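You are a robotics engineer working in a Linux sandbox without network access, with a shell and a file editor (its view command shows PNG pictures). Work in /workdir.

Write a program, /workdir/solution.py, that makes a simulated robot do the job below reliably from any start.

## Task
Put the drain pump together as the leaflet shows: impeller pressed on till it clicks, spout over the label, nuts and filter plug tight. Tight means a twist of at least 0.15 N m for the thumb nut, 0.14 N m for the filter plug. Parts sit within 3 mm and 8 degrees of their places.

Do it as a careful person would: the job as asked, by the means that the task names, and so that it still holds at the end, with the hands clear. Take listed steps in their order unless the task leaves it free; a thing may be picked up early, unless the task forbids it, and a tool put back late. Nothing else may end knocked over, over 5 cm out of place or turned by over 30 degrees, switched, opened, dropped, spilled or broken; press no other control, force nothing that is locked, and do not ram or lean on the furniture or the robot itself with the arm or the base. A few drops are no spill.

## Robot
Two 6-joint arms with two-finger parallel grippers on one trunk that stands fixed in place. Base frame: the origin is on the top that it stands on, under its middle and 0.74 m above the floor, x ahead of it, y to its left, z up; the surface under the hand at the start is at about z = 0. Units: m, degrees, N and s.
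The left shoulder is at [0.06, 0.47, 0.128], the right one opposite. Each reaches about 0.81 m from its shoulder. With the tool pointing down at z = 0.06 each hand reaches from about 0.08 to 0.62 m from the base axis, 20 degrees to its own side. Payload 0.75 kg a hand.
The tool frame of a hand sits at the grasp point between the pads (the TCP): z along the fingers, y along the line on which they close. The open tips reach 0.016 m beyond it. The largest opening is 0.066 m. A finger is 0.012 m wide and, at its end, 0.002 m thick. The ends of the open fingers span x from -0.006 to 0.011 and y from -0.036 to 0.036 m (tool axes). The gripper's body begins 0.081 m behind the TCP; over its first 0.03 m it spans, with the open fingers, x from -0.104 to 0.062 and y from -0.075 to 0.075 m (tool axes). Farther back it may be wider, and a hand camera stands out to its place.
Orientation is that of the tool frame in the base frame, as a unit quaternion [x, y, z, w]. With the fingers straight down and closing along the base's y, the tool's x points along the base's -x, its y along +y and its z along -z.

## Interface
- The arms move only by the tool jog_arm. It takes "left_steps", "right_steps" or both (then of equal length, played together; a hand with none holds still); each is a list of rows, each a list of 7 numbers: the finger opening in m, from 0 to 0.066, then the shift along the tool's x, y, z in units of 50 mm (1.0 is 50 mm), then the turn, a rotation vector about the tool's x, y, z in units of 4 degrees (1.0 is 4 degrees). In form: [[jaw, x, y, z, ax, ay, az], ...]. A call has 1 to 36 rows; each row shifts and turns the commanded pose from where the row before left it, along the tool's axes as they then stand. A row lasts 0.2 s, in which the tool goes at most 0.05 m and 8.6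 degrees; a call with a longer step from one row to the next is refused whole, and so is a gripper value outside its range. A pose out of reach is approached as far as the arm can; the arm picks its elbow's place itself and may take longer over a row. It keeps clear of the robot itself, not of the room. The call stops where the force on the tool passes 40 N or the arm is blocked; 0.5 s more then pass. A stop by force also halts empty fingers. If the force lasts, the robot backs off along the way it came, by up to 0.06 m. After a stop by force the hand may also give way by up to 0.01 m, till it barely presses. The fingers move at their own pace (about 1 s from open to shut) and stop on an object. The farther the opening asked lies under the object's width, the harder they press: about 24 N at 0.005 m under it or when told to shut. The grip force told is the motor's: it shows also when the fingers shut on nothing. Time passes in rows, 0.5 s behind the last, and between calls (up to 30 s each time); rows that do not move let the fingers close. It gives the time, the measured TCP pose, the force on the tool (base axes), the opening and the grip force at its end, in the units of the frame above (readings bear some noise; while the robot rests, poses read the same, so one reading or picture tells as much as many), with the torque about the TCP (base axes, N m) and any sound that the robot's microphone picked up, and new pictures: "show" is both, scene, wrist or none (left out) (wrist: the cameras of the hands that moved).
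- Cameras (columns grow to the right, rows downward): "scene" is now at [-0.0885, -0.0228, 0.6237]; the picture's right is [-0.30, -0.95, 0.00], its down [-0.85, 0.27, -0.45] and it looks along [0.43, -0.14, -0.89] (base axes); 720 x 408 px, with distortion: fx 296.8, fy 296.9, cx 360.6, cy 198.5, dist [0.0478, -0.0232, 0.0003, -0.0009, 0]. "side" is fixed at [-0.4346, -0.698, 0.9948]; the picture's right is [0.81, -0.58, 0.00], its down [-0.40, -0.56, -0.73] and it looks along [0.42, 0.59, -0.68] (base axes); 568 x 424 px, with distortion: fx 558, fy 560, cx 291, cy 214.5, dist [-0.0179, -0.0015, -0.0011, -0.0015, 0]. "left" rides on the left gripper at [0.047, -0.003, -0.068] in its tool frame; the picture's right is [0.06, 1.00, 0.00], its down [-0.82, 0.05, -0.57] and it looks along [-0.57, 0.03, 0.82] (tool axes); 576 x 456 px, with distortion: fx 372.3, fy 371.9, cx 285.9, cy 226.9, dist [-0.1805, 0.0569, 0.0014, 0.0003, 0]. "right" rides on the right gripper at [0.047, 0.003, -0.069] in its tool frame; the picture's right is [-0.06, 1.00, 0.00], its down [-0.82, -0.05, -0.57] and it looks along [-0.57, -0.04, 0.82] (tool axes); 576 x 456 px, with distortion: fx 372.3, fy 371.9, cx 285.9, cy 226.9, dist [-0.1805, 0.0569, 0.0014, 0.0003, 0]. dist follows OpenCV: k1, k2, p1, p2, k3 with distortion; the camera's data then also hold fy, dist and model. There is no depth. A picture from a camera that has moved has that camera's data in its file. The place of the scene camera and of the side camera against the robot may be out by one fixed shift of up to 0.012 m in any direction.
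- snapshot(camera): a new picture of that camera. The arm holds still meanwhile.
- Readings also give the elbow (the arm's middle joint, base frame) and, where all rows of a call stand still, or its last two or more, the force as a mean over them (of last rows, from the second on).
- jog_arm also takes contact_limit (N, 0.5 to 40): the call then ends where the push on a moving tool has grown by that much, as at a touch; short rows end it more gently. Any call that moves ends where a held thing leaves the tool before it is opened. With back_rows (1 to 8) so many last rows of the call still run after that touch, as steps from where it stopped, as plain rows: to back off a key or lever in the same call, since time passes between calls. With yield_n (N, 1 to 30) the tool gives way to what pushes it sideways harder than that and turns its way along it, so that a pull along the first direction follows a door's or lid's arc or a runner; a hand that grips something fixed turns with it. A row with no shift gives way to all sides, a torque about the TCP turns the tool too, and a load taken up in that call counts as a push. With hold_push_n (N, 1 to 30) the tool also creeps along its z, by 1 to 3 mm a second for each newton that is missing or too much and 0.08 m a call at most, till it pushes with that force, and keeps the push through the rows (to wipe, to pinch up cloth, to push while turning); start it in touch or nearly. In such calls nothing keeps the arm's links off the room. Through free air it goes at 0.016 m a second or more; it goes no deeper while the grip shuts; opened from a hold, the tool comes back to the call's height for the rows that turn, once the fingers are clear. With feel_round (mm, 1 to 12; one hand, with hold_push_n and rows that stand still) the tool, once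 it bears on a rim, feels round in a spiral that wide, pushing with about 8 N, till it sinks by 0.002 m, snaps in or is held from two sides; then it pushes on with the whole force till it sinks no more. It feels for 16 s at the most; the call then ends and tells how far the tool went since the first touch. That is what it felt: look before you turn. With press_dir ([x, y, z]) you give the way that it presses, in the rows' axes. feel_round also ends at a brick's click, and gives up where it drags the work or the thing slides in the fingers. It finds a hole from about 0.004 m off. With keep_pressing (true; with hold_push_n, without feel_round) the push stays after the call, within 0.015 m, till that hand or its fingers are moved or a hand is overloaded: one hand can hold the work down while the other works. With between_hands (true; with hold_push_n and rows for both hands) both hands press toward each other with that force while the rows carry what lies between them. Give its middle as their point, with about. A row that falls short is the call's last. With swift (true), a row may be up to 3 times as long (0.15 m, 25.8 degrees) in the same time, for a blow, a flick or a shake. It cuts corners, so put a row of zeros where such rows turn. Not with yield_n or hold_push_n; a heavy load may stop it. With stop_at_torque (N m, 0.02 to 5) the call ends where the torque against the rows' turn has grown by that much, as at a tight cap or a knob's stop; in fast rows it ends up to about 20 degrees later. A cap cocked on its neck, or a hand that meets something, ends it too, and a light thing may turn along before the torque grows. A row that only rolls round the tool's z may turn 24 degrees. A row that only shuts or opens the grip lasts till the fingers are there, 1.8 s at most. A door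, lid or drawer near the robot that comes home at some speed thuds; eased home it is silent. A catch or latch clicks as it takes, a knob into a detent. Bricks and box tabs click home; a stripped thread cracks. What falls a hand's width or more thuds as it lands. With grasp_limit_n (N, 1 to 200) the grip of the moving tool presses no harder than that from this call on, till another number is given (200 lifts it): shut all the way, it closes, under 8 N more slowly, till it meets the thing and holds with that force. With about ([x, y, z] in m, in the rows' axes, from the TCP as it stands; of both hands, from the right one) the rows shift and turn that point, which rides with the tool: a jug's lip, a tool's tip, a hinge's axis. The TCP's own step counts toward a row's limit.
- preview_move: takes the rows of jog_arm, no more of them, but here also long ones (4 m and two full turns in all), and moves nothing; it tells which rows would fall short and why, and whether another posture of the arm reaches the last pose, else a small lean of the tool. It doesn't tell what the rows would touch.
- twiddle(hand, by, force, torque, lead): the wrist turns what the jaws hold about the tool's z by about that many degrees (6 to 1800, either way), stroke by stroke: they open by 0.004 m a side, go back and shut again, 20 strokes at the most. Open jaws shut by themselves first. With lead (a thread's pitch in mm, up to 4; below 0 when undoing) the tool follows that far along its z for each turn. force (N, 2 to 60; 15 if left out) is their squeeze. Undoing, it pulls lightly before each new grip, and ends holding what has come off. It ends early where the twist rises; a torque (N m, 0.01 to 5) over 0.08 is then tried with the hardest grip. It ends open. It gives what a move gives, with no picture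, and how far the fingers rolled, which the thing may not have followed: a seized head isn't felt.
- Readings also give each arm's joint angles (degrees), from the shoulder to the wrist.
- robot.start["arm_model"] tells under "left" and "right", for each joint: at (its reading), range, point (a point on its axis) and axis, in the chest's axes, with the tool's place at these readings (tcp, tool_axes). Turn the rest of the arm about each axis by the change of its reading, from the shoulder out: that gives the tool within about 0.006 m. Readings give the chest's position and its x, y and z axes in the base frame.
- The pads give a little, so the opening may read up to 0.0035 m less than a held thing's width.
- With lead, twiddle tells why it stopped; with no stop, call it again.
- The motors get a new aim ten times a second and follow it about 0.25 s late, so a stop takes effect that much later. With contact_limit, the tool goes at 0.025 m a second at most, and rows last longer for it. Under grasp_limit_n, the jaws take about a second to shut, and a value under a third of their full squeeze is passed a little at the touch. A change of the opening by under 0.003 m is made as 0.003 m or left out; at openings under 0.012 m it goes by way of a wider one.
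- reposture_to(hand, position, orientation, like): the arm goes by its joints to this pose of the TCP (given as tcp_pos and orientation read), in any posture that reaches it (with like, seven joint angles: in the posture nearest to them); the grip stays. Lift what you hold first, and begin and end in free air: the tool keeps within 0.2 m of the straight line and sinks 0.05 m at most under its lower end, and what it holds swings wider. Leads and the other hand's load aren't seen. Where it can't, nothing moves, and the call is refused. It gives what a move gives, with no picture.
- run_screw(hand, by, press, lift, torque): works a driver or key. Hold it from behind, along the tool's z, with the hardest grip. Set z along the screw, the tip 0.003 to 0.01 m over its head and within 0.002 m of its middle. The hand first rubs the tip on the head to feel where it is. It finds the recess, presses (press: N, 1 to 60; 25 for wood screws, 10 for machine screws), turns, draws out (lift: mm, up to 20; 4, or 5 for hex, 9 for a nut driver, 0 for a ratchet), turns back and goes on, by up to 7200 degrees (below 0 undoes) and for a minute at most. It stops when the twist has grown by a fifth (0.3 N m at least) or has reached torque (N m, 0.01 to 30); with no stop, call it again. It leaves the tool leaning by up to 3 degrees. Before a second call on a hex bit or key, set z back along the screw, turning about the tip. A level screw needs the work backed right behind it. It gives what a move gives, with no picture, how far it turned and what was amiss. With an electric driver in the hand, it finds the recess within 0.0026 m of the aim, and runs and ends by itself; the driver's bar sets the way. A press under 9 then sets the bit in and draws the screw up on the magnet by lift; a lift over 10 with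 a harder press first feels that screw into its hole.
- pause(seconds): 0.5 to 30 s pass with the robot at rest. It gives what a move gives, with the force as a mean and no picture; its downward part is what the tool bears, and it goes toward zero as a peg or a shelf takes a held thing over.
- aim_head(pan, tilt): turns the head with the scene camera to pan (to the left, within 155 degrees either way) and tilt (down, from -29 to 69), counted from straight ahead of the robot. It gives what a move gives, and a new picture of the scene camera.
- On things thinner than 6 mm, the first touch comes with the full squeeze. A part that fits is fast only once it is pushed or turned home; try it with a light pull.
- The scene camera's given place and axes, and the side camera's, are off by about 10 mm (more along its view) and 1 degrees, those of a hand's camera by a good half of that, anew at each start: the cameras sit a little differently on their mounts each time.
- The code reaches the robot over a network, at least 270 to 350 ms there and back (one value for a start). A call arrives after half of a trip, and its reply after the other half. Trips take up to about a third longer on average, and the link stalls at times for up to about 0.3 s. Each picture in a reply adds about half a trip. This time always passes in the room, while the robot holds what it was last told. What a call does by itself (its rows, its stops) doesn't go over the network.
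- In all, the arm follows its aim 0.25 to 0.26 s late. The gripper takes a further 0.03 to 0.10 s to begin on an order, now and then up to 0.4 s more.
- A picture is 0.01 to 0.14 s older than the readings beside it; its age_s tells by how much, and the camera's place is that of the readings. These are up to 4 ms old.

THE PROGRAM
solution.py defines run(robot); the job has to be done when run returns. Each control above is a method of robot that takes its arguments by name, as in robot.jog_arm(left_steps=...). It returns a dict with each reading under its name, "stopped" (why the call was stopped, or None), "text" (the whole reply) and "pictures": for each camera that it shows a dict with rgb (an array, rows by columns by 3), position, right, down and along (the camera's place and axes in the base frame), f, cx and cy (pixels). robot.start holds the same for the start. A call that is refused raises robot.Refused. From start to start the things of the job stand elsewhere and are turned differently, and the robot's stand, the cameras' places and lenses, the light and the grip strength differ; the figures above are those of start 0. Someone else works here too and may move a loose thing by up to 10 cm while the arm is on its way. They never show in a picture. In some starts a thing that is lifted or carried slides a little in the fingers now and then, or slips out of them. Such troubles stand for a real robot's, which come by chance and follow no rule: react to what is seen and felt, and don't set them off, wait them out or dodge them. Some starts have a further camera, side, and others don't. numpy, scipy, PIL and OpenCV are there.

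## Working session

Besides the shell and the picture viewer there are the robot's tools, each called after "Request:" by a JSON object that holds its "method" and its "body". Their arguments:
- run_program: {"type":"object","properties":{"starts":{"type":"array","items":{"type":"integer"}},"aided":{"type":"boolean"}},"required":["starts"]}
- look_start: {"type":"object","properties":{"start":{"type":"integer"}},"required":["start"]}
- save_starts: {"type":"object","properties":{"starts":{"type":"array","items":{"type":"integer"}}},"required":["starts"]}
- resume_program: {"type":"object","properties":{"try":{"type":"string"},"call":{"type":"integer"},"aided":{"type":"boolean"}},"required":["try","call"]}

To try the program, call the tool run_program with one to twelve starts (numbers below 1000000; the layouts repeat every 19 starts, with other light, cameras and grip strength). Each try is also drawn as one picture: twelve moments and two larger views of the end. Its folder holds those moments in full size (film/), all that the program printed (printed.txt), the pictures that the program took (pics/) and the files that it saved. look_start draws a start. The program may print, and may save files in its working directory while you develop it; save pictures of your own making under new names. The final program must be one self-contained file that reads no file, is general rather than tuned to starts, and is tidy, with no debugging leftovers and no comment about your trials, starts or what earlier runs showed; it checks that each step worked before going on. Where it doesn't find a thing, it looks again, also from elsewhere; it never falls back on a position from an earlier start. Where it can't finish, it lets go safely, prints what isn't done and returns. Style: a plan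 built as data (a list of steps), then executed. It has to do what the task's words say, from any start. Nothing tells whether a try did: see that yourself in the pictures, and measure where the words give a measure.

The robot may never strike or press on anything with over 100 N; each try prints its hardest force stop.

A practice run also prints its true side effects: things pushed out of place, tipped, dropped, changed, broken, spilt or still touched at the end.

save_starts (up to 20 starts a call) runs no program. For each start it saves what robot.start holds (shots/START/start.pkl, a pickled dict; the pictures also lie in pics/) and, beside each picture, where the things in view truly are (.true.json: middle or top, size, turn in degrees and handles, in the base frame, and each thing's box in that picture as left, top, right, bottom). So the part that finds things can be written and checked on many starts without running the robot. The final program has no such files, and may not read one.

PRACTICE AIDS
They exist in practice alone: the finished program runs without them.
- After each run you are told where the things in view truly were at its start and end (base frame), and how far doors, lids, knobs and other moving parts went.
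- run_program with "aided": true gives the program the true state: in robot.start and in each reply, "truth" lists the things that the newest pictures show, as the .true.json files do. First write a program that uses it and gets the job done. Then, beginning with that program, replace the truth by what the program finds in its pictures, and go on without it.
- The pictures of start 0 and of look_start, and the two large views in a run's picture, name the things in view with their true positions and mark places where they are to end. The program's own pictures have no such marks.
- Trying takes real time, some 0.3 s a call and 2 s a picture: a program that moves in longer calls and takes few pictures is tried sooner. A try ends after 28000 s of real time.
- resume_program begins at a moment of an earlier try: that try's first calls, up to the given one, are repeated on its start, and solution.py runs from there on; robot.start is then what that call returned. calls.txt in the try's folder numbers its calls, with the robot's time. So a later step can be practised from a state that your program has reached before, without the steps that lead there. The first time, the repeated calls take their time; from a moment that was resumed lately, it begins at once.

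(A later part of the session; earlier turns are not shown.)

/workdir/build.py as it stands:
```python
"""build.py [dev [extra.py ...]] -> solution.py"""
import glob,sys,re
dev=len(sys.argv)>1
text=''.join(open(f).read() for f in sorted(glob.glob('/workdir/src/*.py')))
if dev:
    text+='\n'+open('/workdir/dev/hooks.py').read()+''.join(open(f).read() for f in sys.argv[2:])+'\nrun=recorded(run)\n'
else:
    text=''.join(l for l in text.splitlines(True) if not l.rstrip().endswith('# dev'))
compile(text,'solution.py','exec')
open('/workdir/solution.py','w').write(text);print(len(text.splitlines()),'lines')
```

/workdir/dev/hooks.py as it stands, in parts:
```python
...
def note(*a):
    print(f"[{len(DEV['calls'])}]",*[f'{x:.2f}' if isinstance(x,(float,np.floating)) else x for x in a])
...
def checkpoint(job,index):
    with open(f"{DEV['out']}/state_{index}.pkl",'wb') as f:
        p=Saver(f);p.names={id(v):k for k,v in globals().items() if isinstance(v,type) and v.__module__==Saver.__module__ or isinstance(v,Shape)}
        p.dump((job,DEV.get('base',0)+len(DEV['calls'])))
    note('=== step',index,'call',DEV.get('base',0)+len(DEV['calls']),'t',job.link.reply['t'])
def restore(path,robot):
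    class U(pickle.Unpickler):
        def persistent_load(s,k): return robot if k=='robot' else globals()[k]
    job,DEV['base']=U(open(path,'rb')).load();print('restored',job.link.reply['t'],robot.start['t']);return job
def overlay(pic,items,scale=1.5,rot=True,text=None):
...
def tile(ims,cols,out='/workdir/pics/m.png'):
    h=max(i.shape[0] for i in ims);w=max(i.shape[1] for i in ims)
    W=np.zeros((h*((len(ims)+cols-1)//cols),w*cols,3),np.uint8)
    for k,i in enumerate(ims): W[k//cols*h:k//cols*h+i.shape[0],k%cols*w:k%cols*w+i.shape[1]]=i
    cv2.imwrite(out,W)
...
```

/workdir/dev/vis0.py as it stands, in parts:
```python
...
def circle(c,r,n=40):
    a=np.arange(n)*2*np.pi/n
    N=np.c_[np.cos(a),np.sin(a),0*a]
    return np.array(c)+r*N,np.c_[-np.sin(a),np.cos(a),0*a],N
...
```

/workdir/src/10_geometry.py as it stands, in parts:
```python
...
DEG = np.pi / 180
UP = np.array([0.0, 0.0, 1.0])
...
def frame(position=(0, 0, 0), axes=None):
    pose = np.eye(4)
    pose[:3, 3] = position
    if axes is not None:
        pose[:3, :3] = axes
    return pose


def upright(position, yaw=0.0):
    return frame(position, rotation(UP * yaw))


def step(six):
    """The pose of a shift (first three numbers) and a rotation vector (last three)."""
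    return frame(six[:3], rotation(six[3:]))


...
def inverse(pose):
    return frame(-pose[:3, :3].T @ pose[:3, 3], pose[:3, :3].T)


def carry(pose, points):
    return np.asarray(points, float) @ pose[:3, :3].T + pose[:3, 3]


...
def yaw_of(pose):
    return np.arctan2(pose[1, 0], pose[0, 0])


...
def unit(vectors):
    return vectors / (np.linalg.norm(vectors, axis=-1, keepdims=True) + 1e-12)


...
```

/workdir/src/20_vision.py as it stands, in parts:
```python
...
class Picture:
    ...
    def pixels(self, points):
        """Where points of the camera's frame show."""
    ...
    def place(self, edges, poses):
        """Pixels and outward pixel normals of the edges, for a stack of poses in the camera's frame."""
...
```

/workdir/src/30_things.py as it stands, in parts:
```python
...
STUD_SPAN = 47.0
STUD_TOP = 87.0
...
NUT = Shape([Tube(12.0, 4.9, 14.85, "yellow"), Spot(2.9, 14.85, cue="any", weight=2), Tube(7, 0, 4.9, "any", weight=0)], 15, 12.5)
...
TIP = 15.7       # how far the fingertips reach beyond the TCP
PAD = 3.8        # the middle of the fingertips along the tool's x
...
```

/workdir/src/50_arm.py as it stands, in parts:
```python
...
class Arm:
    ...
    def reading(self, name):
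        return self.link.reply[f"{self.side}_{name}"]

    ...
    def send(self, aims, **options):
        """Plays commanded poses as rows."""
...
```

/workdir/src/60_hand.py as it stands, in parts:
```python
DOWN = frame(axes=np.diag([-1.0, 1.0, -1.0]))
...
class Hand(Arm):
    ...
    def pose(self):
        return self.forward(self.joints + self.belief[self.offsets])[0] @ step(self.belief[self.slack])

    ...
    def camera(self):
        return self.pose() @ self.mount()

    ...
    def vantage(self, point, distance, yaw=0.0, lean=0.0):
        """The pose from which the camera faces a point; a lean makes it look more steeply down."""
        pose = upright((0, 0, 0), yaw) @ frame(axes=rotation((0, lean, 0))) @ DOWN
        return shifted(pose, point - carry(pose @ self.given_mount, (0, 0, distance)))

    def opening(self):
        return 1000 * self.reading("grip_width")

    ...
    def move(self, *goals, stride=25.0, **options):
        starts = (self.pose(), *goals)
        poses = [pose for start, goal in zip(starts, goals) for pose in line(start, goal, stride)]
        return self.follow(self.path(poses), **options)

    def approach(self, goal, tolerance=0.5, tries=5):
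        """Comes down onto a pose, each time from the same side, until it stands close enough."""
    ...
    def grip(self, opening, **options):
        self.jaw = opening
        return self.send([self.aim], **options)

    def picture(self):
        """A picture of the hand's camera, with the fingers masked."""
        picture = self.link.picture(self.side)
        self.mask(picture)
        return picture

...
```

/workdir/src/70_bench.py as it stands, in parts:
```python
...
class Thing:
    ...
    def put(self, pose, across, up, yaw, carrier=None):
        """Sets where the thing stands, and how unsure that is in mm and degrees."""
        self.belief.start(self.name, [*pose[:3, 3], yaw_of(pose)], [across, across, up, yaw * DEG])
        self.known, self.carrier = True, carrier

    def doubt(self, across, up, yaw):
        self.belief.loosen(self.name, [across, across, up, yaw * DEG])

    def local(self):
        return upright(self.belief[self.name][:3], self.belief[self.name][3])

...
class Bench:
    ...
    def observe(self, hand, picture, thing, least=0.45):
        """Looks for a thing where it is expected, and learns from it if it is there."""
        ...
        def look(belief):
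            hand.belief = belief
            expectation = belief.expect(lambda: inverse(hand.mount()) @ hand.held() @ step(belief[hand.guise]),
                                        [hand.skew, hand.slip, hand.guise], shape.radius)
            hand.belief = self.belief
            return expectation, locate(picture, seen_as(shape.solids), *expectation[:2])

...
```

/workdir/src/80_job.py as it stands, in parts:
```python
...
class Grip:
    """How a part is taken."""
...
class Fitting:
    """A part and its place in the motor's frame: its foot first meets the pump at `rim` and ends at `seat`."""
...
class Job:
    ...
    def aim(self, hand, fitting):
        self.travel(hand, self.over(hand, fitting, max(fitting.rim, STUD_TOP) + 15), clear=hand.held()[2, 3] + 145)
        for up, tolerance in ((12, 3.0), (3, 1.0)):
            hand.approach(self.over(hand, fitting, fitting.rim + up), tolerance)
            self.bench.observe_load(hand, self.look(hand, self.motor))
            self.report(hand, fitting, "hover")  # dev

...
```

Request:
{"method": "resume_program", "body": {"try": "019_start7", "call": 417, "aided": true}}

```text
start 7: the program ran to its end; ended at 750 s after 62 calls; force stops 0; side effects: pump nut0 is still touched; picture: runs/021_start7/film.png
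truly, at the start (base frame, m): pump motor middle [0.193, 0.0, 0.044], turned -96.0 degrees; rotor middle [0.23, 0.15, 0.041], turned -90.0 degrees; bearing plate middle [0.13, 0.26, 0.018], turned -90.0 degrees; shaft seal middle [0.13, 0.2, 0.016], turned -90.0 degrees; gasket ring middle [0.23, 0.245, 0.022], turned -90.0 degrees; pump housing middle [0.244, -0.261, 0.044], turned -86.0 degrees; impeller middle [0.13, 0.14, 0.018], turned -90.0 degrees; thumb nut middle [0.141, -0.248, 0.019], turned 4.0 degrees; thumb nut middle [0.145, -0.303, 0.019], turned 4.0 degrees; filter plug middle [0.141, -0.183, 0.036], turned 4.0 degrees; pump leaflet middle [0.407, 0.34, 0.133], turned -90.0 degrees; rotor board middle [0.18, 0.2, 0.012], turned -90.0 degrees; housing board middle [0.195, -0.235, 0.021], turned -86.0 degrees
truly, at the end (base frame, m): pump motor middle [0.193, 0.0, 0.044], turned -96.0 degrees; gasket ring middle [0.193, -0.001, 0.059], turned 174.0 degrees; pump housing middle [0.182, 0.0, 0.095], turned -96.0 degrees; thumb nut middle [0.188, -0.047, 0.082], turned 88.0 degrees; thumb nut middle [0.145, -0.303, 0.019], turned 4.0 degrees; filter plug middle [0.141, -0.183, 0.036], turned 4.0 degrees; housing board middle [0.195, -0.235, 0.021], turned -86.0 degrees; pump leaflet middle [0.407, 0.34, 0.133], turned -90.0 degrees; rotor board middle [0.18, 0.2, 0.012], turned -90.0 degrees
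54
[31]    slip [-0.07 -0.15 -0.02  0.06 -0.    0.01] guise [ 0.01 -0.1   0.01 -0.83  0.15 -0.  ]  
[35] approach 1 [ 0.34 -1.37  0.65]
[37] see motor q 0.71 seen 0.82 d [ 0.35 -0.24 -0.18 -0.12 -0.09 -0.07] 
[37] held first nut q 0.61 0.66 score 0.51 0.55
[37]    slip [-0.17 -0.16  0.16  0.06 -0.01  0.02] guise [ 0.02 -0.11 -0.07 -0.66  0.06 -0.  ]  
[37] hover load [ -4.84 -47.84  99.42] tilt [ 0.08 -0.21] F [-0.3, 0.0, 1.2] 0.02 w 23.80 None TRUE rel [ -4. -47.] z [100. 115.] yaw 88.0 tilt 0
[41] approach 2 [-0.31  0.08  0.48]
[43] see motor q 0.70 seen 0.79 d [ 0.02 -0.22 -0.19 -0.03 -0.05  0.02] 
[43] held first nut q 0.61 0.63 score 0.51 0.54
[43]    slip [-0.21 -0.16  0.21  0.05 -0.01  0.05] guise [ 0.03 -0.11 -0.1  -0.45 -0.01 -0.  ]  
[43] hover load [ -5.25 -46.54  90.52] tilt [-0.04 -0.01] F [1.2, 6.0, 1.0] -0.02 w 23.80 None TRUE rel [ -5. -46.] z [ 91. 106.] yaw 88.0 tilt 0
[53] approach 5 [ 0.84 -0.93 -0.02]
[53] over load [ -4.18 -47.61  88.94] tilt [ 0.   -0.12] F [-0.4, 0.1, 1.1] 0.00 w 23.80 None TRUE rel [ -4. -47.] z [ 89. 104.] yaw 88.0 tilt 0
[54] push 0 load [ -4.03 -47.26  85.44] tilt [-0.01 -0.16] F [0.6, 0.7, 2.0] 0.02 w 23.80 None TRUE rel [ -4. -47.] z [ 86. 101.] yaw 88.0 tilt 0
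[55] push 0 load [ -4.14 -47.36  81.3 ] tilt [ 0.04 -0.1 ] F [0.1, -1.3, 1.2] 0.04 w 23.80 None TRUE rel [ -4. -47.] z [82. 97.] yaw 88.0 tilt 0
[56] push 0 load [ -4.82 -46.72  77.56] tilt [ 0.   -0.17] F [0.4, 0.5, 2.4] -0.02 w 23.80 None TRUE rel [ -4. -46.] z [78. 93.] yaw 88.0 tilt 0
[57] push 0 load [ -5.13 -47.57  74.59] tilt [ 0.03 -0.02] F [0.5, -1.5, 8.4] 0.02 w 23.80 None TRUE rel [ -5. -47.] z [75. 90.] yaw 88.0 tilt 0
[58] push 0 load [ -5.11 -47.52  74.56] tilt [ 0.02 -0.06] F [-0.3, -1.6, 14.9] -0.05 w 23.80 None TRUE rel [ -5. -47.] z [75. 90.] yaw 88.0 tilt 0
[59] push 2 load [ -4.96 -47.45  74.64] tilt [-0.16 -0.05] F [-1.8, -9.1, 4.0] -0.03 w 23.80 None TRUE rel [ -5. -47.] z [75. 90.] yaw 88.0 tilt 0
[60] push 4 load [ -5.03 -47.53  74.6 ] tilt [-0.12  0.07] F [-1.4, -8.6, 7.1] 0.02 w 23.80 None TRUE rel [ -5. -47.] z [75. 90.] yaw 88.0 tilt 0
[62] see motor q 0.70 seen 0.73 d [-0.09 -0.1  -0.03 -0.03  0.03 -0.17] 
[62] held first nut q 0.61 0.64 score 0.51 0.53
[62]    slip [-0.23 -0.15  0.24  0.05 -0.01  0.08] guise [ 0.03 -0.1  -0.11 -0.45 -0.1  -0.  ]  
[62] seen load [ -4.96 -47.34  74.55] tilt [-0.13  0.05] F [-2.0, -9.0, 4.9] 0.02 w 23.80 None TRUE rel [ -5. -47.] z [75. 90.] yaw 88.0 tilt 0
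[62] === step 15 call 479 t 749.50
```

```bash
cd /workdir && cut -c1-170 runs/021_start7/printed.txt | sed 's/ \+/ /g' | grep -E "nut q|slip" | head -16
```

```text
[3] see first nut q 0.80 seen 1.00 d [ 0.31 -0.19 -1.67 -0.3 -0.41 0. ] 
[6] see first nut q 0.66 seen 1.00 d [ 0.58 -0.15 -0.13 -0.11 0.14 0. ] 
[9] see first nut q 0.63 seen 1.00 d [ 0.44 -0.36 -0.39 -0.04 0.03 0. ] 
[21] see first nut q 0.60 seen 1.00 d [ 0.24 -0.28 -0.52 -0.11 -0.08 0.01] 
[28] held first nut q 0.64 0.64 score 0.53 0.54
[28] slip [-0.04 -0.16 -0.06 0.06 0. -0. ] guise [ 0.01 -0.11 0.03 -0.9 0.18 -0. ] 
[31] held first nut q 0.63 0.65 score 0.53 0.54
[31] slip [-0.07 -0.15 -0.02 0.06 -0. 0.01] guise [ 0.01 -0.1 0.01 -0.83 0.15 -0. ] 
[37] held first nut q 0.61 0.66 score 0.51 0.55
[37] slip [-0.17 -0.16 0.16 0.06 -0.01 0.02] guise [ 0.02 -0.11 -0.07 -0.66 0.06 -0. ] 
[43] held first nut q 0.61 0.63 score 0.51 0.54
[43] slip [-0.21 -0.16 0.21 0.05 -0.01 0.05] guise [ 0.03 -0.11 -0.1 -0.45 -0.01 -0. ] 
[62] held first nut q 0.61 0.64 score 0.51 0.53
[62] slip [-0.23 -0.15 0.24 0.05 -0.01 0.08] guise [ 0.03 -0.1 -0.11 -0.45 -0.1 -0. ] 
```

```bash
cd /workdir
cat > dev/e6.py <<'E'

def run(robot):
    job=restore('/workdir/runs/021_start7/state_15.pkl',robot);h=job.hands['right']
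    f=Fitting("first nut", NUT, "right", Grip(6.5, 24), STUD_TOP, 70, at=(0,-STUD_SPAN), yaw=90*DEG)
    A=frame((PAD,0,0));turned=0
    def roll(a,n=1,**k): return h.send([h.aim@A@step([0,0,0,0,0,a*DEG*(i+1)/n])@inverse(A) for i in range(n)]+[],**k)
    def tr():
        t=[t for t in job.link.reply['truth'] if 'nut' in t['name'] and t['foot_top_z'][0]>0.03]
        return (round(t[0]['foot_top_z'][0]*1000),t[0]['yaw'],t[0]['tilt']) if t else None
    def pos(): return (carry(h.pose(),(PAD,0,TIP))-carry(job.motor.pose(),(*f.at,0))).round(1)
    tight=False
    for s in range(60):
        T=[]
        for k in range(2 if s==0 else 4):
            r=roll(11,2);T.append(h.reading('wrist_torque')[2])
            heard=[l for l in r['text'].splitlines() if l.startswith('heard')]
            if heard or r['stopped']: print(heard,r['stopped'])
            if abs(T[-1])>0.22: tight=True;break
        if s%3==0 or tight or max(np.abs(T))>.1: note(s,T,pos(),h.reading('contact_force'),tr(),h.opening())
        if s==14: checkpoint(job,16)
        if tight: break
        h.grip(31);roll(-44,6);h.grip(0)
    for k in range(6):
        r=roll(2);note(h.reading('wrist_torque')[2],h.joints[5]/DEG,tr(),[l for l in r['text'].splitlines() if l.startswith('heard')])
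        if abs(h.reading('wrist_torque')[2])>.3: break
    h.grip(31);job.look(h,job.motor);checkpoint(job,17)
E
python3 build.py dev dev/e6.py
```

```text
1284 lines
```

Request:
{"method": "resume_program", "body": {"try": "021_start7", "call": 479, "aided": true}}

```text
start 7: the program ran to its end; ended at 766 s after 13 calls; force stops 0; side effects: pump housing is still touched; picture: runs/022_start7/film.png
truly, at the start (base frame, m): pump motor middle [0.193, 0.0, 0.044], turned -96.0 degrees; rotor middle [0.23, 0.15, 0.041], turned -90.0 degrees; bearing plate middle [0.13, 0.26, 0.018], turned -90.0 degrees; shaft seal middle [0.13, 0.2, 0.016], turned -90.0 degrees; gasket ring middle [0.23, 0.245, 0.022], turned -90.0 degrees; pump housing middle [0.244, -0.261, 0.044], turned -86.0 degrees; impeller middle [0.13, 0.14, 0.018], turned -90.0 degrees; thumb nut middle [0.141, -0.248, 0.019], turned 4.0 degrees; thumb nut middle [0.145, -0.303, 0.019], turned 4.0 degrees; filter plug middle [0.141, -0.183, 0.036], turned 4.0 degrees; pump leaflet middle [0.407, 0.34, 0.133], turned -90.0 degrees; rotor board middle [0.18, 0.2, 0.012], turned -90.0 degrees; housing board middle [0.195, -0.235, 0.021], turned -86.0 degrees
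truly, at the end (base frame, m): pump motor middle [0.193, 0.001, 0.044], turned -96.0 degrees; gasket ring middle [0.193, 0.001, 0.059], turned 173.0 degrees; pump housing middle [0.182, 0.004, 0.095], turned -96.0 degrees; thumb nut middle [0.189, -0.045, 0.082], turned 25.0 degrees; thumb nut middle [0.145, -0.303, 0.019], turned 4.0 degrees; filter plug middle [0.141, -0.183, 0.036], turned 4.0 degrees; housing board middle [0.195, -0.235, 0.021], turned -86.0 degrees; pump leaflet middle [0.407, 0.34, 0.133], turned -90.0 degrees; rotor board middle [0.18, 0.2, 0.012], turned -90.0 degrees
restored 749.5 749.8
[2] 0 [-0.03, 0.04] [ 0.  -0.5 81.5] [-2.2, -9.5, 6.8] (75, 67.0, 0) 23.80
[9] 1 [0.02, 0.05, 0.07, 0.59] [ 1.7  0.5 76.3] [-2.3, -6.8, 6.6] (75, 26.0, 0) 23.80
[10] 0.54 11.19 (75, 25.0, 0) []
[13] see motor q 0.73 seen 0.80 d [ 0.62  1.27 -0.21 -0.1  -0.07 -0.02] 
[13] === step 17 call 492 t 765.70
```

```bash
cd /workdir && ls runs/022_start7/film runs/022_start7/pics | head -30 | tr '\n' ' '; python3 - <<'E'
import cv2,glob,numpy as np
f=sorted(glob.glob('/workdir/runs/022_start7/film/*'))
a=cv2.imread('/workdir/runs/022_start7/film.png');print(a.shape,[cv2.imread(x).shape for x in f[-2:]])
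o=cv2.imread('/workdir/runs/022_start7/ov_0013.jpg')
b=a[a.shape[0]*3//5:];b=cv2.resize(b,None,fx=570/b.shape[0],fy=570/b.shape[0])
cv2.imwrite('/workdir/pics/m.png',np.hstack([o,b])[:,:2000])
E
```

```text
runs/022_start7/film: 00_656s.png 01_656s.png 02_691s.png 03_691s.png 04_691s.png 05_691s.png 06_728s.png 07_728s.png 08_728s.png 09_728s.png 10_766s.png 11_766s.png  runs/022_start7/pics: 540_right.json 540_right.png 553_right.json 553_right.png (1000, 1280, 3) [(400, 640, 3), (400, 640, 3)]
```

View /workdir/pics/m.png

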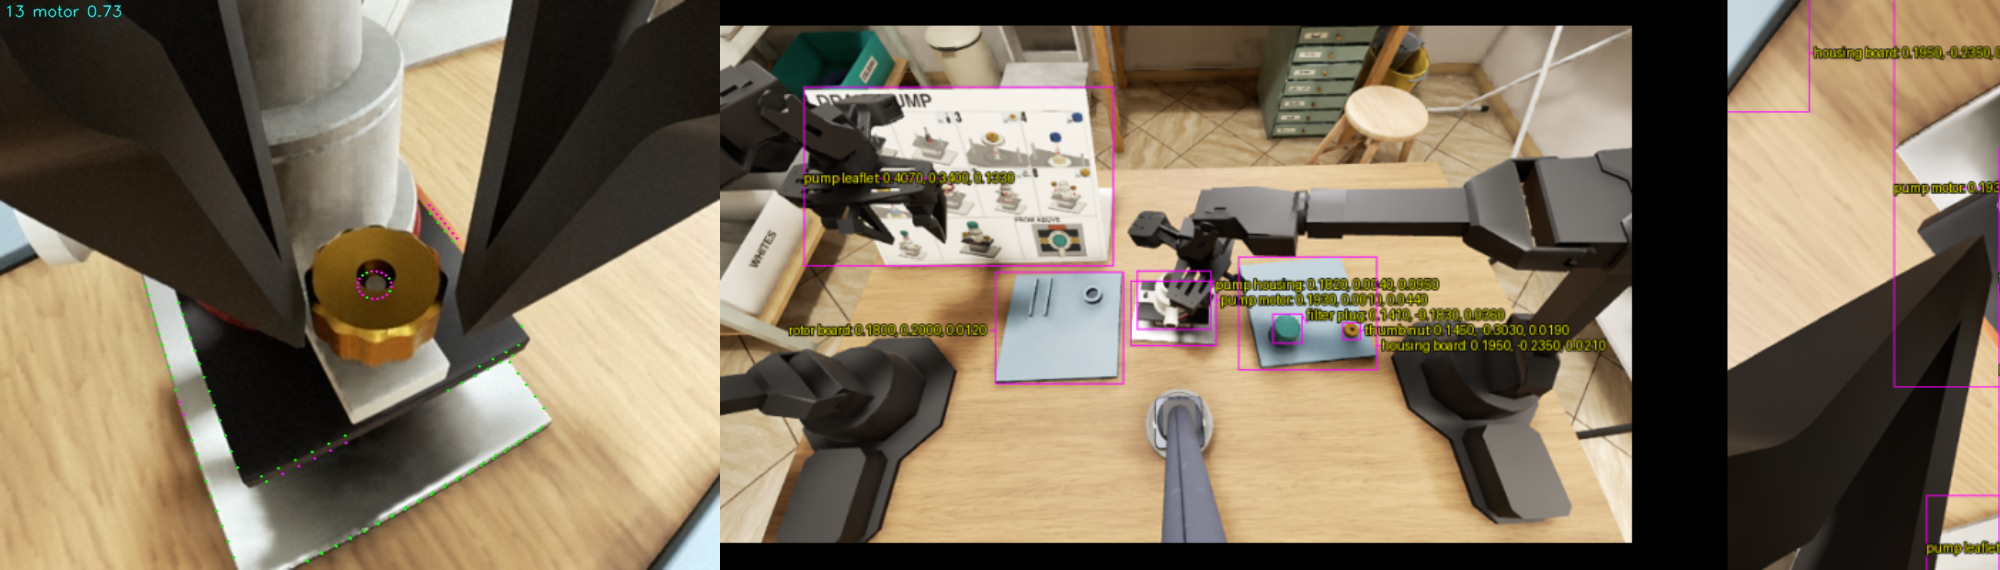

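```bash
cd /workdir
cat > dev/e7.py <<'E'

def run(robot):
    job=restore('/workdir/runs/019_start7/state_13.pkl',robot);h=job.hands['right'];l=job.hands['left']
    h.jaw=24;P=np.array([260,-60,200.])
    h.move(upright(P,0)@DOWN);l.move(l.vantage(P+(0,0,25),210,-90*DEG,-45*DEG))
    ims=[]
    for yaw in (0,45,90,135):
        h.move(upright(P,yaw*DEG)@DOWN);p=l.picture();T=inverse(l.camera())@h.pose()
        im=overlay(p,[],1.5,False);view=carry(inverse(T),(0,0,0));side=unit(np.cross(view*(1,1,0),UP))
        if side[0]+side[1]<0: side=-side
        pt=lambda u,z:tuple(((p.pixels(carry(T,u*side+z*UP))+.5)*1.5-.5).round().astype(int).tolist())
        for u in range(-60,61,10):
            for z in range(-80,21,10): cv2.circle(im,pt(u,z),2 if u and z else 3,(0,255,0) if u and z else (0,0,255),-1)
        im=im[::-1,::-1][60:560,180:690].copy();cv2.putText(im,f'{yaw} side {side[:2].round(2)} right={np.sign(pt(0,0)[0]-pt(10,0)[0])}',(4,16),0,.5,(255,255,0),1);ims.append(im)
    tile(ims,4,'fingers.png')
E
python3 build.py dev dev/e7.py
```

```text
1273 lines
```

Request:
{"method": "resume_program", "body": {"try": "019_start7", "call": 417, "aided": true}}

```text
start 7: the program ran to its end; ended at 680 s after 14 calls; force stops 0; side effects: none; picture: runs/023_start7/film.png
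truly, at the start (base frame, m): pump motor middle [0.193, 0.0, 0.044], turned -96.0 degrees; rotor middle [0.23, 0.15, 0.041], turned -90.0 degrees; bearing plate middle [0.13, 0.26, 0.018], turned -90.0 degrees; shaft seal middle [0.13, 0.2, 0.016], turned -90.0 degrees; gasket ring middle [0.23, 0.245, 0.022], turned -90.0 degrees; pump housing middle [0.244, -0.261, 0.044], turned -86.0 degrees; impeller middle [0.13, 0.14, 0.018], turned -90.0 degrees; thumb nut middle [0.141, -0.248, 0.019], turned 4.0 degrees; thumb nut middle [0.145, -0.303, 0.019], turned 4.0 degrees; filter plug middle [0.141, -0.183, 0.036], turned 4.0 degrees; pump leaflet middle [0.407, 0.34, 0.133], turned -90.0 degrees; rotor board middle [0.18, 0.2, 0.012], turned -90.0 degrees; housing board middle [0.195, -0.235, 0.021], turned -86.0 degrees
truly, at the end (base frame, m): pump motor middle [0.193, 0.0, 0.044], turned -96.0 degrees; gasket ring middle [0.194, -0.001, 0.059], turned 174.0 degrees; pump housing middle [0.183, 0.0, 0.095], turned -95.0 degrees; thumb nut middle [0.141, -0.248, 0.019], turned 4.0 degrees; thumb nut middle [0.145, -0.303, 0.019], turned 4.0 degrees; filter plug middle [0.141, -0.183, 0.036], turned 4.0 degrees; housing board middle [0.195, -0.234, 0.021], turned -86.0 degrees; rotor board middle [0.18, 0.2, 0.012], turned -90.0 degrees; pump leaflet middle [0.407, 0.34, 0.133], turned -90.0 degrees
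restored 656.2 656.7
```

View /workdir/runs/023_start7/fingers.png

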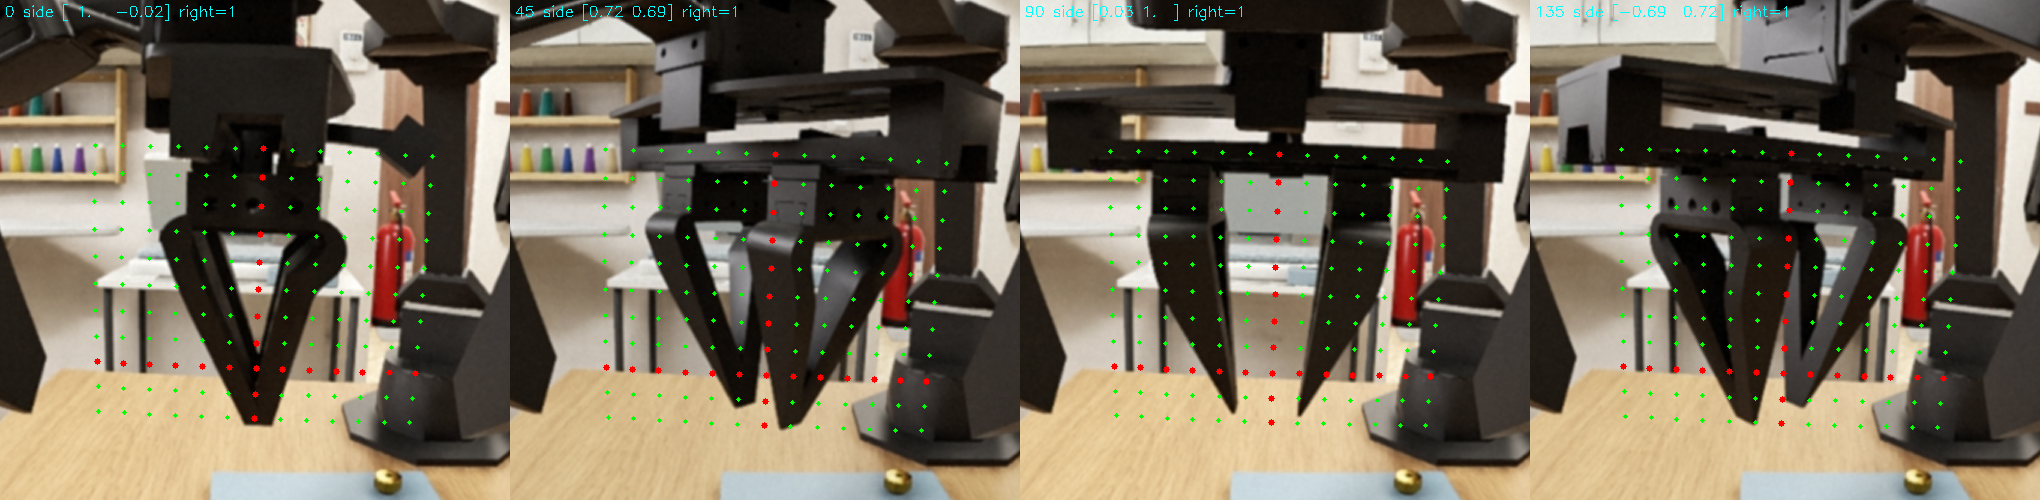

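```bash
cd /workdir
cat > dev/e6.py <<'E'

def run(robot):
    job=restore('/workdir/runs/021_start7/state_15.pkl',robot);h=job.hands['right']
    f=Fitting("first nut", NUT, "right", Grip(6.5, 24), STUD_TOP, 70, at=(0,-STUD_SPAN), yaw=90*DEG)
    A=frame((PAD,0,0))
    def roll(a,n=1,**k): return h.send([h.aim@A@step([0,0,0,0,0,a*DEG*(i+1)/n])@inverse(A) for i in range(n)]+[],**k)
    def tr():
        t=[t for t in job.link.reply['truth'] if 'nut' in t['name'] and t['foot_top_z'][0]>0.03]
        return (round(t[0]['foot_top_z'][0]*1000),t[0]['yaw'],t[0]['tilt']) if t else None
    def pos(): return (carry(h.pose(),A[:3,3]+TIP*UP)-carry(job.motor.pose(),(*f.at,0))).round(1)
    roll(15,3);h.move(h.pose(),learn=False);h.grip(31);nut=h.load;h.load=None;nut.put(upright((*f.at,74.6)),.3,1,.1,job.motor)
    A=frame((1,0,0))
    def centre():
        nut.doubt(0,1,0);job.bench.observe(h,job.look(h,job.motor),nut);note(nut.local()[:3,3],tr())
        h.approach(upright(nut.place()+(9+TIP)*UP,yaw_of(job.motor.pose())+108*DEG)@DOWN@inverse(A),.8);h.move(h.pose(),learn=False)
    tight=False
    for s in range(70):
        if s%12==0: centre()
        if s==24: checkpoint(job,16)
        h.grip(0);T=[]
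        for k in range(4):
            r=roll(9,2);T.append(h.reading('wrist_torque')[2])
            heard=[l for l in r['text'].splitlines() if l.startswith('heard')]
            if heard or r['stopped']: print(heard,r['stopped'])
            if abs(T[-1])>0.14: tight=True;break
        if s%4==0 or tight or max(np.abs(T))>.1: note(s,T,pos(),h.reading('contact_force'),tr(),h.opening())
        if tight: break
        h.grip(31);roll(-36,5)
    for k in range(10):
        r=roll(2);note(h.reading('wrist_torque')[2],h.joints[5]/DEG,tr(),[l for l in r['text'].splitlines() if l.startswith('heard')])
        if abs(h.reading('wrist_torque')[2])>.3: break
    h.grip(31);job.look(h,job.motor);checkpoint(job,17)
E
python3 build.py dev dev/e6.py
```

```text
1290 lines
```

Request:
{"method": "resume_program", "body": {"try": "021_start7", "call": 479, "aided": true}}

```text
start 7: the program ran to its end; ended at 1357 s after 442 calls; force stops 0; side effects: pump housing is still touched; picture: runs/024_start7/film.png
truly, at the start (base frame, m): pump motor middle [0.193, 0.0, 0.044], turned -96.0 degrees; rotor middle [0.23, 0.15, 0.041], turned -90.0 degrees; bearing plate middle [0.13, 0.26, 0.018], turned -90.0 degrees; shaft seal middle [0.13, 0.2, 0.016], turned -90.0 degrees; gasket ring middle [0.23, 0.245, 0.022], turned -90.0 degrees; pump housing middle [0.244, -0.261, 0.044], turned -86.0 degrees; impeller middle [0.13, 0.14, 0.018], turned -90.0 degrees; thumb nut middle [0.141, -0.248, 0.019], turned 4.0 degrees; thumb nut middle [0.145, -0.303, 0.019], turned 4.0 degrees; filter plug middle [0.141, -0.183, 0.036], turned 4.0 degrees; pump leaflet middle [0.407, 0.34, 0.133], turned -90.0 degrees; rotor board middle [0.18, 0.2, 0.012],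 turned -90.0 degrees; housing board middle [0.195, -0.235, 0.021], turned -86.0 degrees
truly, at the end (base frame, m): pump motor middle [0.202, -0.007, 0.044], turned -91.0 degrees; gasket ring middle [0.202, -0.007, 0.059], turned 174.0 degrees; pump housing middle [0.192, -0.005, 0.095], turned -91.0 degrees; thumb nut middle [0.201, -0.054, 0.078], turned -179.0 degrees; thumb nut middle [0.145, -0.303, 0.019], turned 4.0 degrees; filter plug middle [0.141, -0.183, 0.036], turned 4.0 degrees; housing board middle [0.195, -0.235, 0.021], turned -86.0 degrees; pump leaflet middle [0.407, 0.34, 0.133], turned -90.0 degrees; rotor board middle [0.18, 0.2, 0.012], turned -90.0 degrees
0
[75] 8 [0.03, 0.02, 0.07, 0.04] [ 1.6  0.4 83.9] [-1.2, -3.2, 0.4] (74, 96.0, 0) 22.80
[100] see motor q 0.64 seen 0.73 d [ 1.11 -1.6  -0.03 -0.09 -0.02  0.1 ] 
[100] see first nut q 0.57 seen 0.98 d [ 0.31  0.12 -2.17  0.14  0.29  0.04] 
[100] [  0.2  -47.12  72.11] (74, -21.0, 0)
[106] approach 3 [ 0.33 -0.07 -0.73]
[112] 12 [-0.01, 0.02, 0.04, 0.07] [ 1.  -0.7 80.2] [-1.0, -3.8, -2.7] (74, -56.0, 0) 23.20
[140] 16 [0.06, 0.04, 0.03, 0.04] [ 3.1  0.7 82.4] [1.2, -0.5, -1.3] (73, 135.0, 0) 22.30
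[168] 20 [0.03, 0.01, 0.06, 0.05] [ 3.8  0.3 82.5] [-0.2, -1.3, 0.5] (73, -36.0, 0) 23.20
[193] see motor q 0.65 seen 0.68 d [ 3.5  -3.74 -0.31 -0.19 -0.11  1.09] 
[193] see first nut q 0.64 seen 0.86 d [ 0.3  -0.21 -2.14  0.24  0.22  0.04] 
[193] [  0.18 -47.11  70.11] (72, -157.0, 0)
[203] approach 5 [ 4.15 -2.19 -0.73]
[204] === step 16 call 683 t 1029.50
[209] 24 [0.04, 0.05, 0.06, 0.06] [ 4.4 -3.8 78. ] [-1.4, -3.8, -1.4] (72, 169.0, 0) 23.20
[237] 28 [0.04, 0.02, 0.03, 0.02] [ 7.4 -3.3 79.8] [-1.1, 0.6, 0.3] (72, 13.0, 0) 23.50
[265] 32 [0.02, 0.04, 0.03, 0.0] [ 8.9 -3.1 80.1] [-0.2, 1.4, 1.0] (71, -136.0, 0) 22.30
[290] see motor q 0.17 seen 0.66 d [ 0.13 -3.26 -0.82  0.   -0.07  0.46] MISSED
[290] see first nut q 0.20 seen 0.69 d [ 0.77  0.16  0.03 -0.06 -0.    0.04] MISSED
[290] [  0.18 -47.11  70.11] (71, 92.0, 0)
[300] approach 5 [2.27 1.93 6.58]
[] stopped in row 2 (right hand): the held thing left the tool; the commanded pose is now the measured one
[306] 36 [0.01, 0.04, 0.03, 0.03] [ 4.4  2.2 88.5] [-0.8, -0.2, 0.3] (71, 71.0, 0) 0.00
[334] 40 [0.02, 0.04, 0.02, 0.03] [ 5.4  2.3 88.7] [-1.8, -2.4, -0.8] (71, 71.0, 0) 0.00
[362] 44 [0.04, 0.01, 0.01, 0.01] [ 6.6  2.9 90.1] [-0.7, -1.7, -0.1] (71, 71.0, 0) 0.00
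[387] see motor q 0.12 seen 0.72 d [ 0.88 -1.6  -0.16 -0.12 -0.07  0.32] MISSED
[387] see first nut q 0.45 seen 1.00 d [ 6.98 -0.85 -3.28 -0.17  0.11  0.61] 
[387] [  0.22 -47.09  67.38] (71, 71.0, 0)
[397] approach 5 [ 4.56 -0.77 -0.23]
[403] 48 [0.01, 0.04, 0.05, 0.04] [ 6.3 -2.  76.2] [-2.6, -5.6, -0.5] (71, 44.0, 0) 22.30
[424] 51 [0.04, 0.03, 0.07, 0.11] [ 8.2 -0.6 77.6] [-1.4, -1.6, -1.3] (70, -88.0, 0) 22.30
[431] 52 [0.0, 0.03, 0.01, 0.14] [ 8.3 -1.3 77.8] [-1.3, -0.9, -0.3] (70, -131.0, 0) 22.40
[438] 53 [0.04, 0.03, 0.01, 0.53] [ 9.2 -1.  77.8] [-2.5, -4.5, 3.4] (70, -175.0, 0) 22.30
[439] 0.71 3.29 (70, -178.0, 0) []
[442] see motor q 0.19 seen 0.87 d [-1.75 -3.27 -0.01 -0.11 -0.01  0.69] MISSED
[442] === step 17 call 921 t 1356.40
```

```bash
cd /workdir && ls && wc -l src/* dev/*.py
```

```text
an1.py
build.py
dev
kin.py
mont.py
ov.py
pics
rows.npy
runs
shots
solution.py
src
start0
    87 src/10_geometry.py
   357 src/20_vision.py
    87 src/30_things.py
    55 src/40_filter.py
   131 src/50_arm.py
   106 src/60_hand.py
   150 src/70_bench.py
   215 src/80_job.py
    17 dev/an2.py
    93 dev/arm0.py
    44 dev/b_finger.py
    42 dev/b_left.py
    55 dev/b_motor.py
    16 dev/b_motor2.py
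    20 dev/b_right.py
    15 dev/b_right2.py
     2 dev/common.py
    55 dev/e1.py
    39 dev/e2.py
    37 dev/e3.py
    13 dev/e4.py
    12 dev/e5.py
    32 dev/e6.py
    15 dev/e7.py
    35 dev/fitshape.py
    67 dev/hooks.py
    42 dev/kfit.py
    33 dev/lead.py
    13 dev/plot.py
    17 dev/q1.py
     9 dev/q2.py
    27 dev/replay.py
     4 dev/t1.py
    13 dev/t_finger.py
    12 dev/t_scene.py
     5 dev/v1.py
    10 dev/v2.py
     9 dev/v3.py
    98 dev/vis0.py
  2089 total
```

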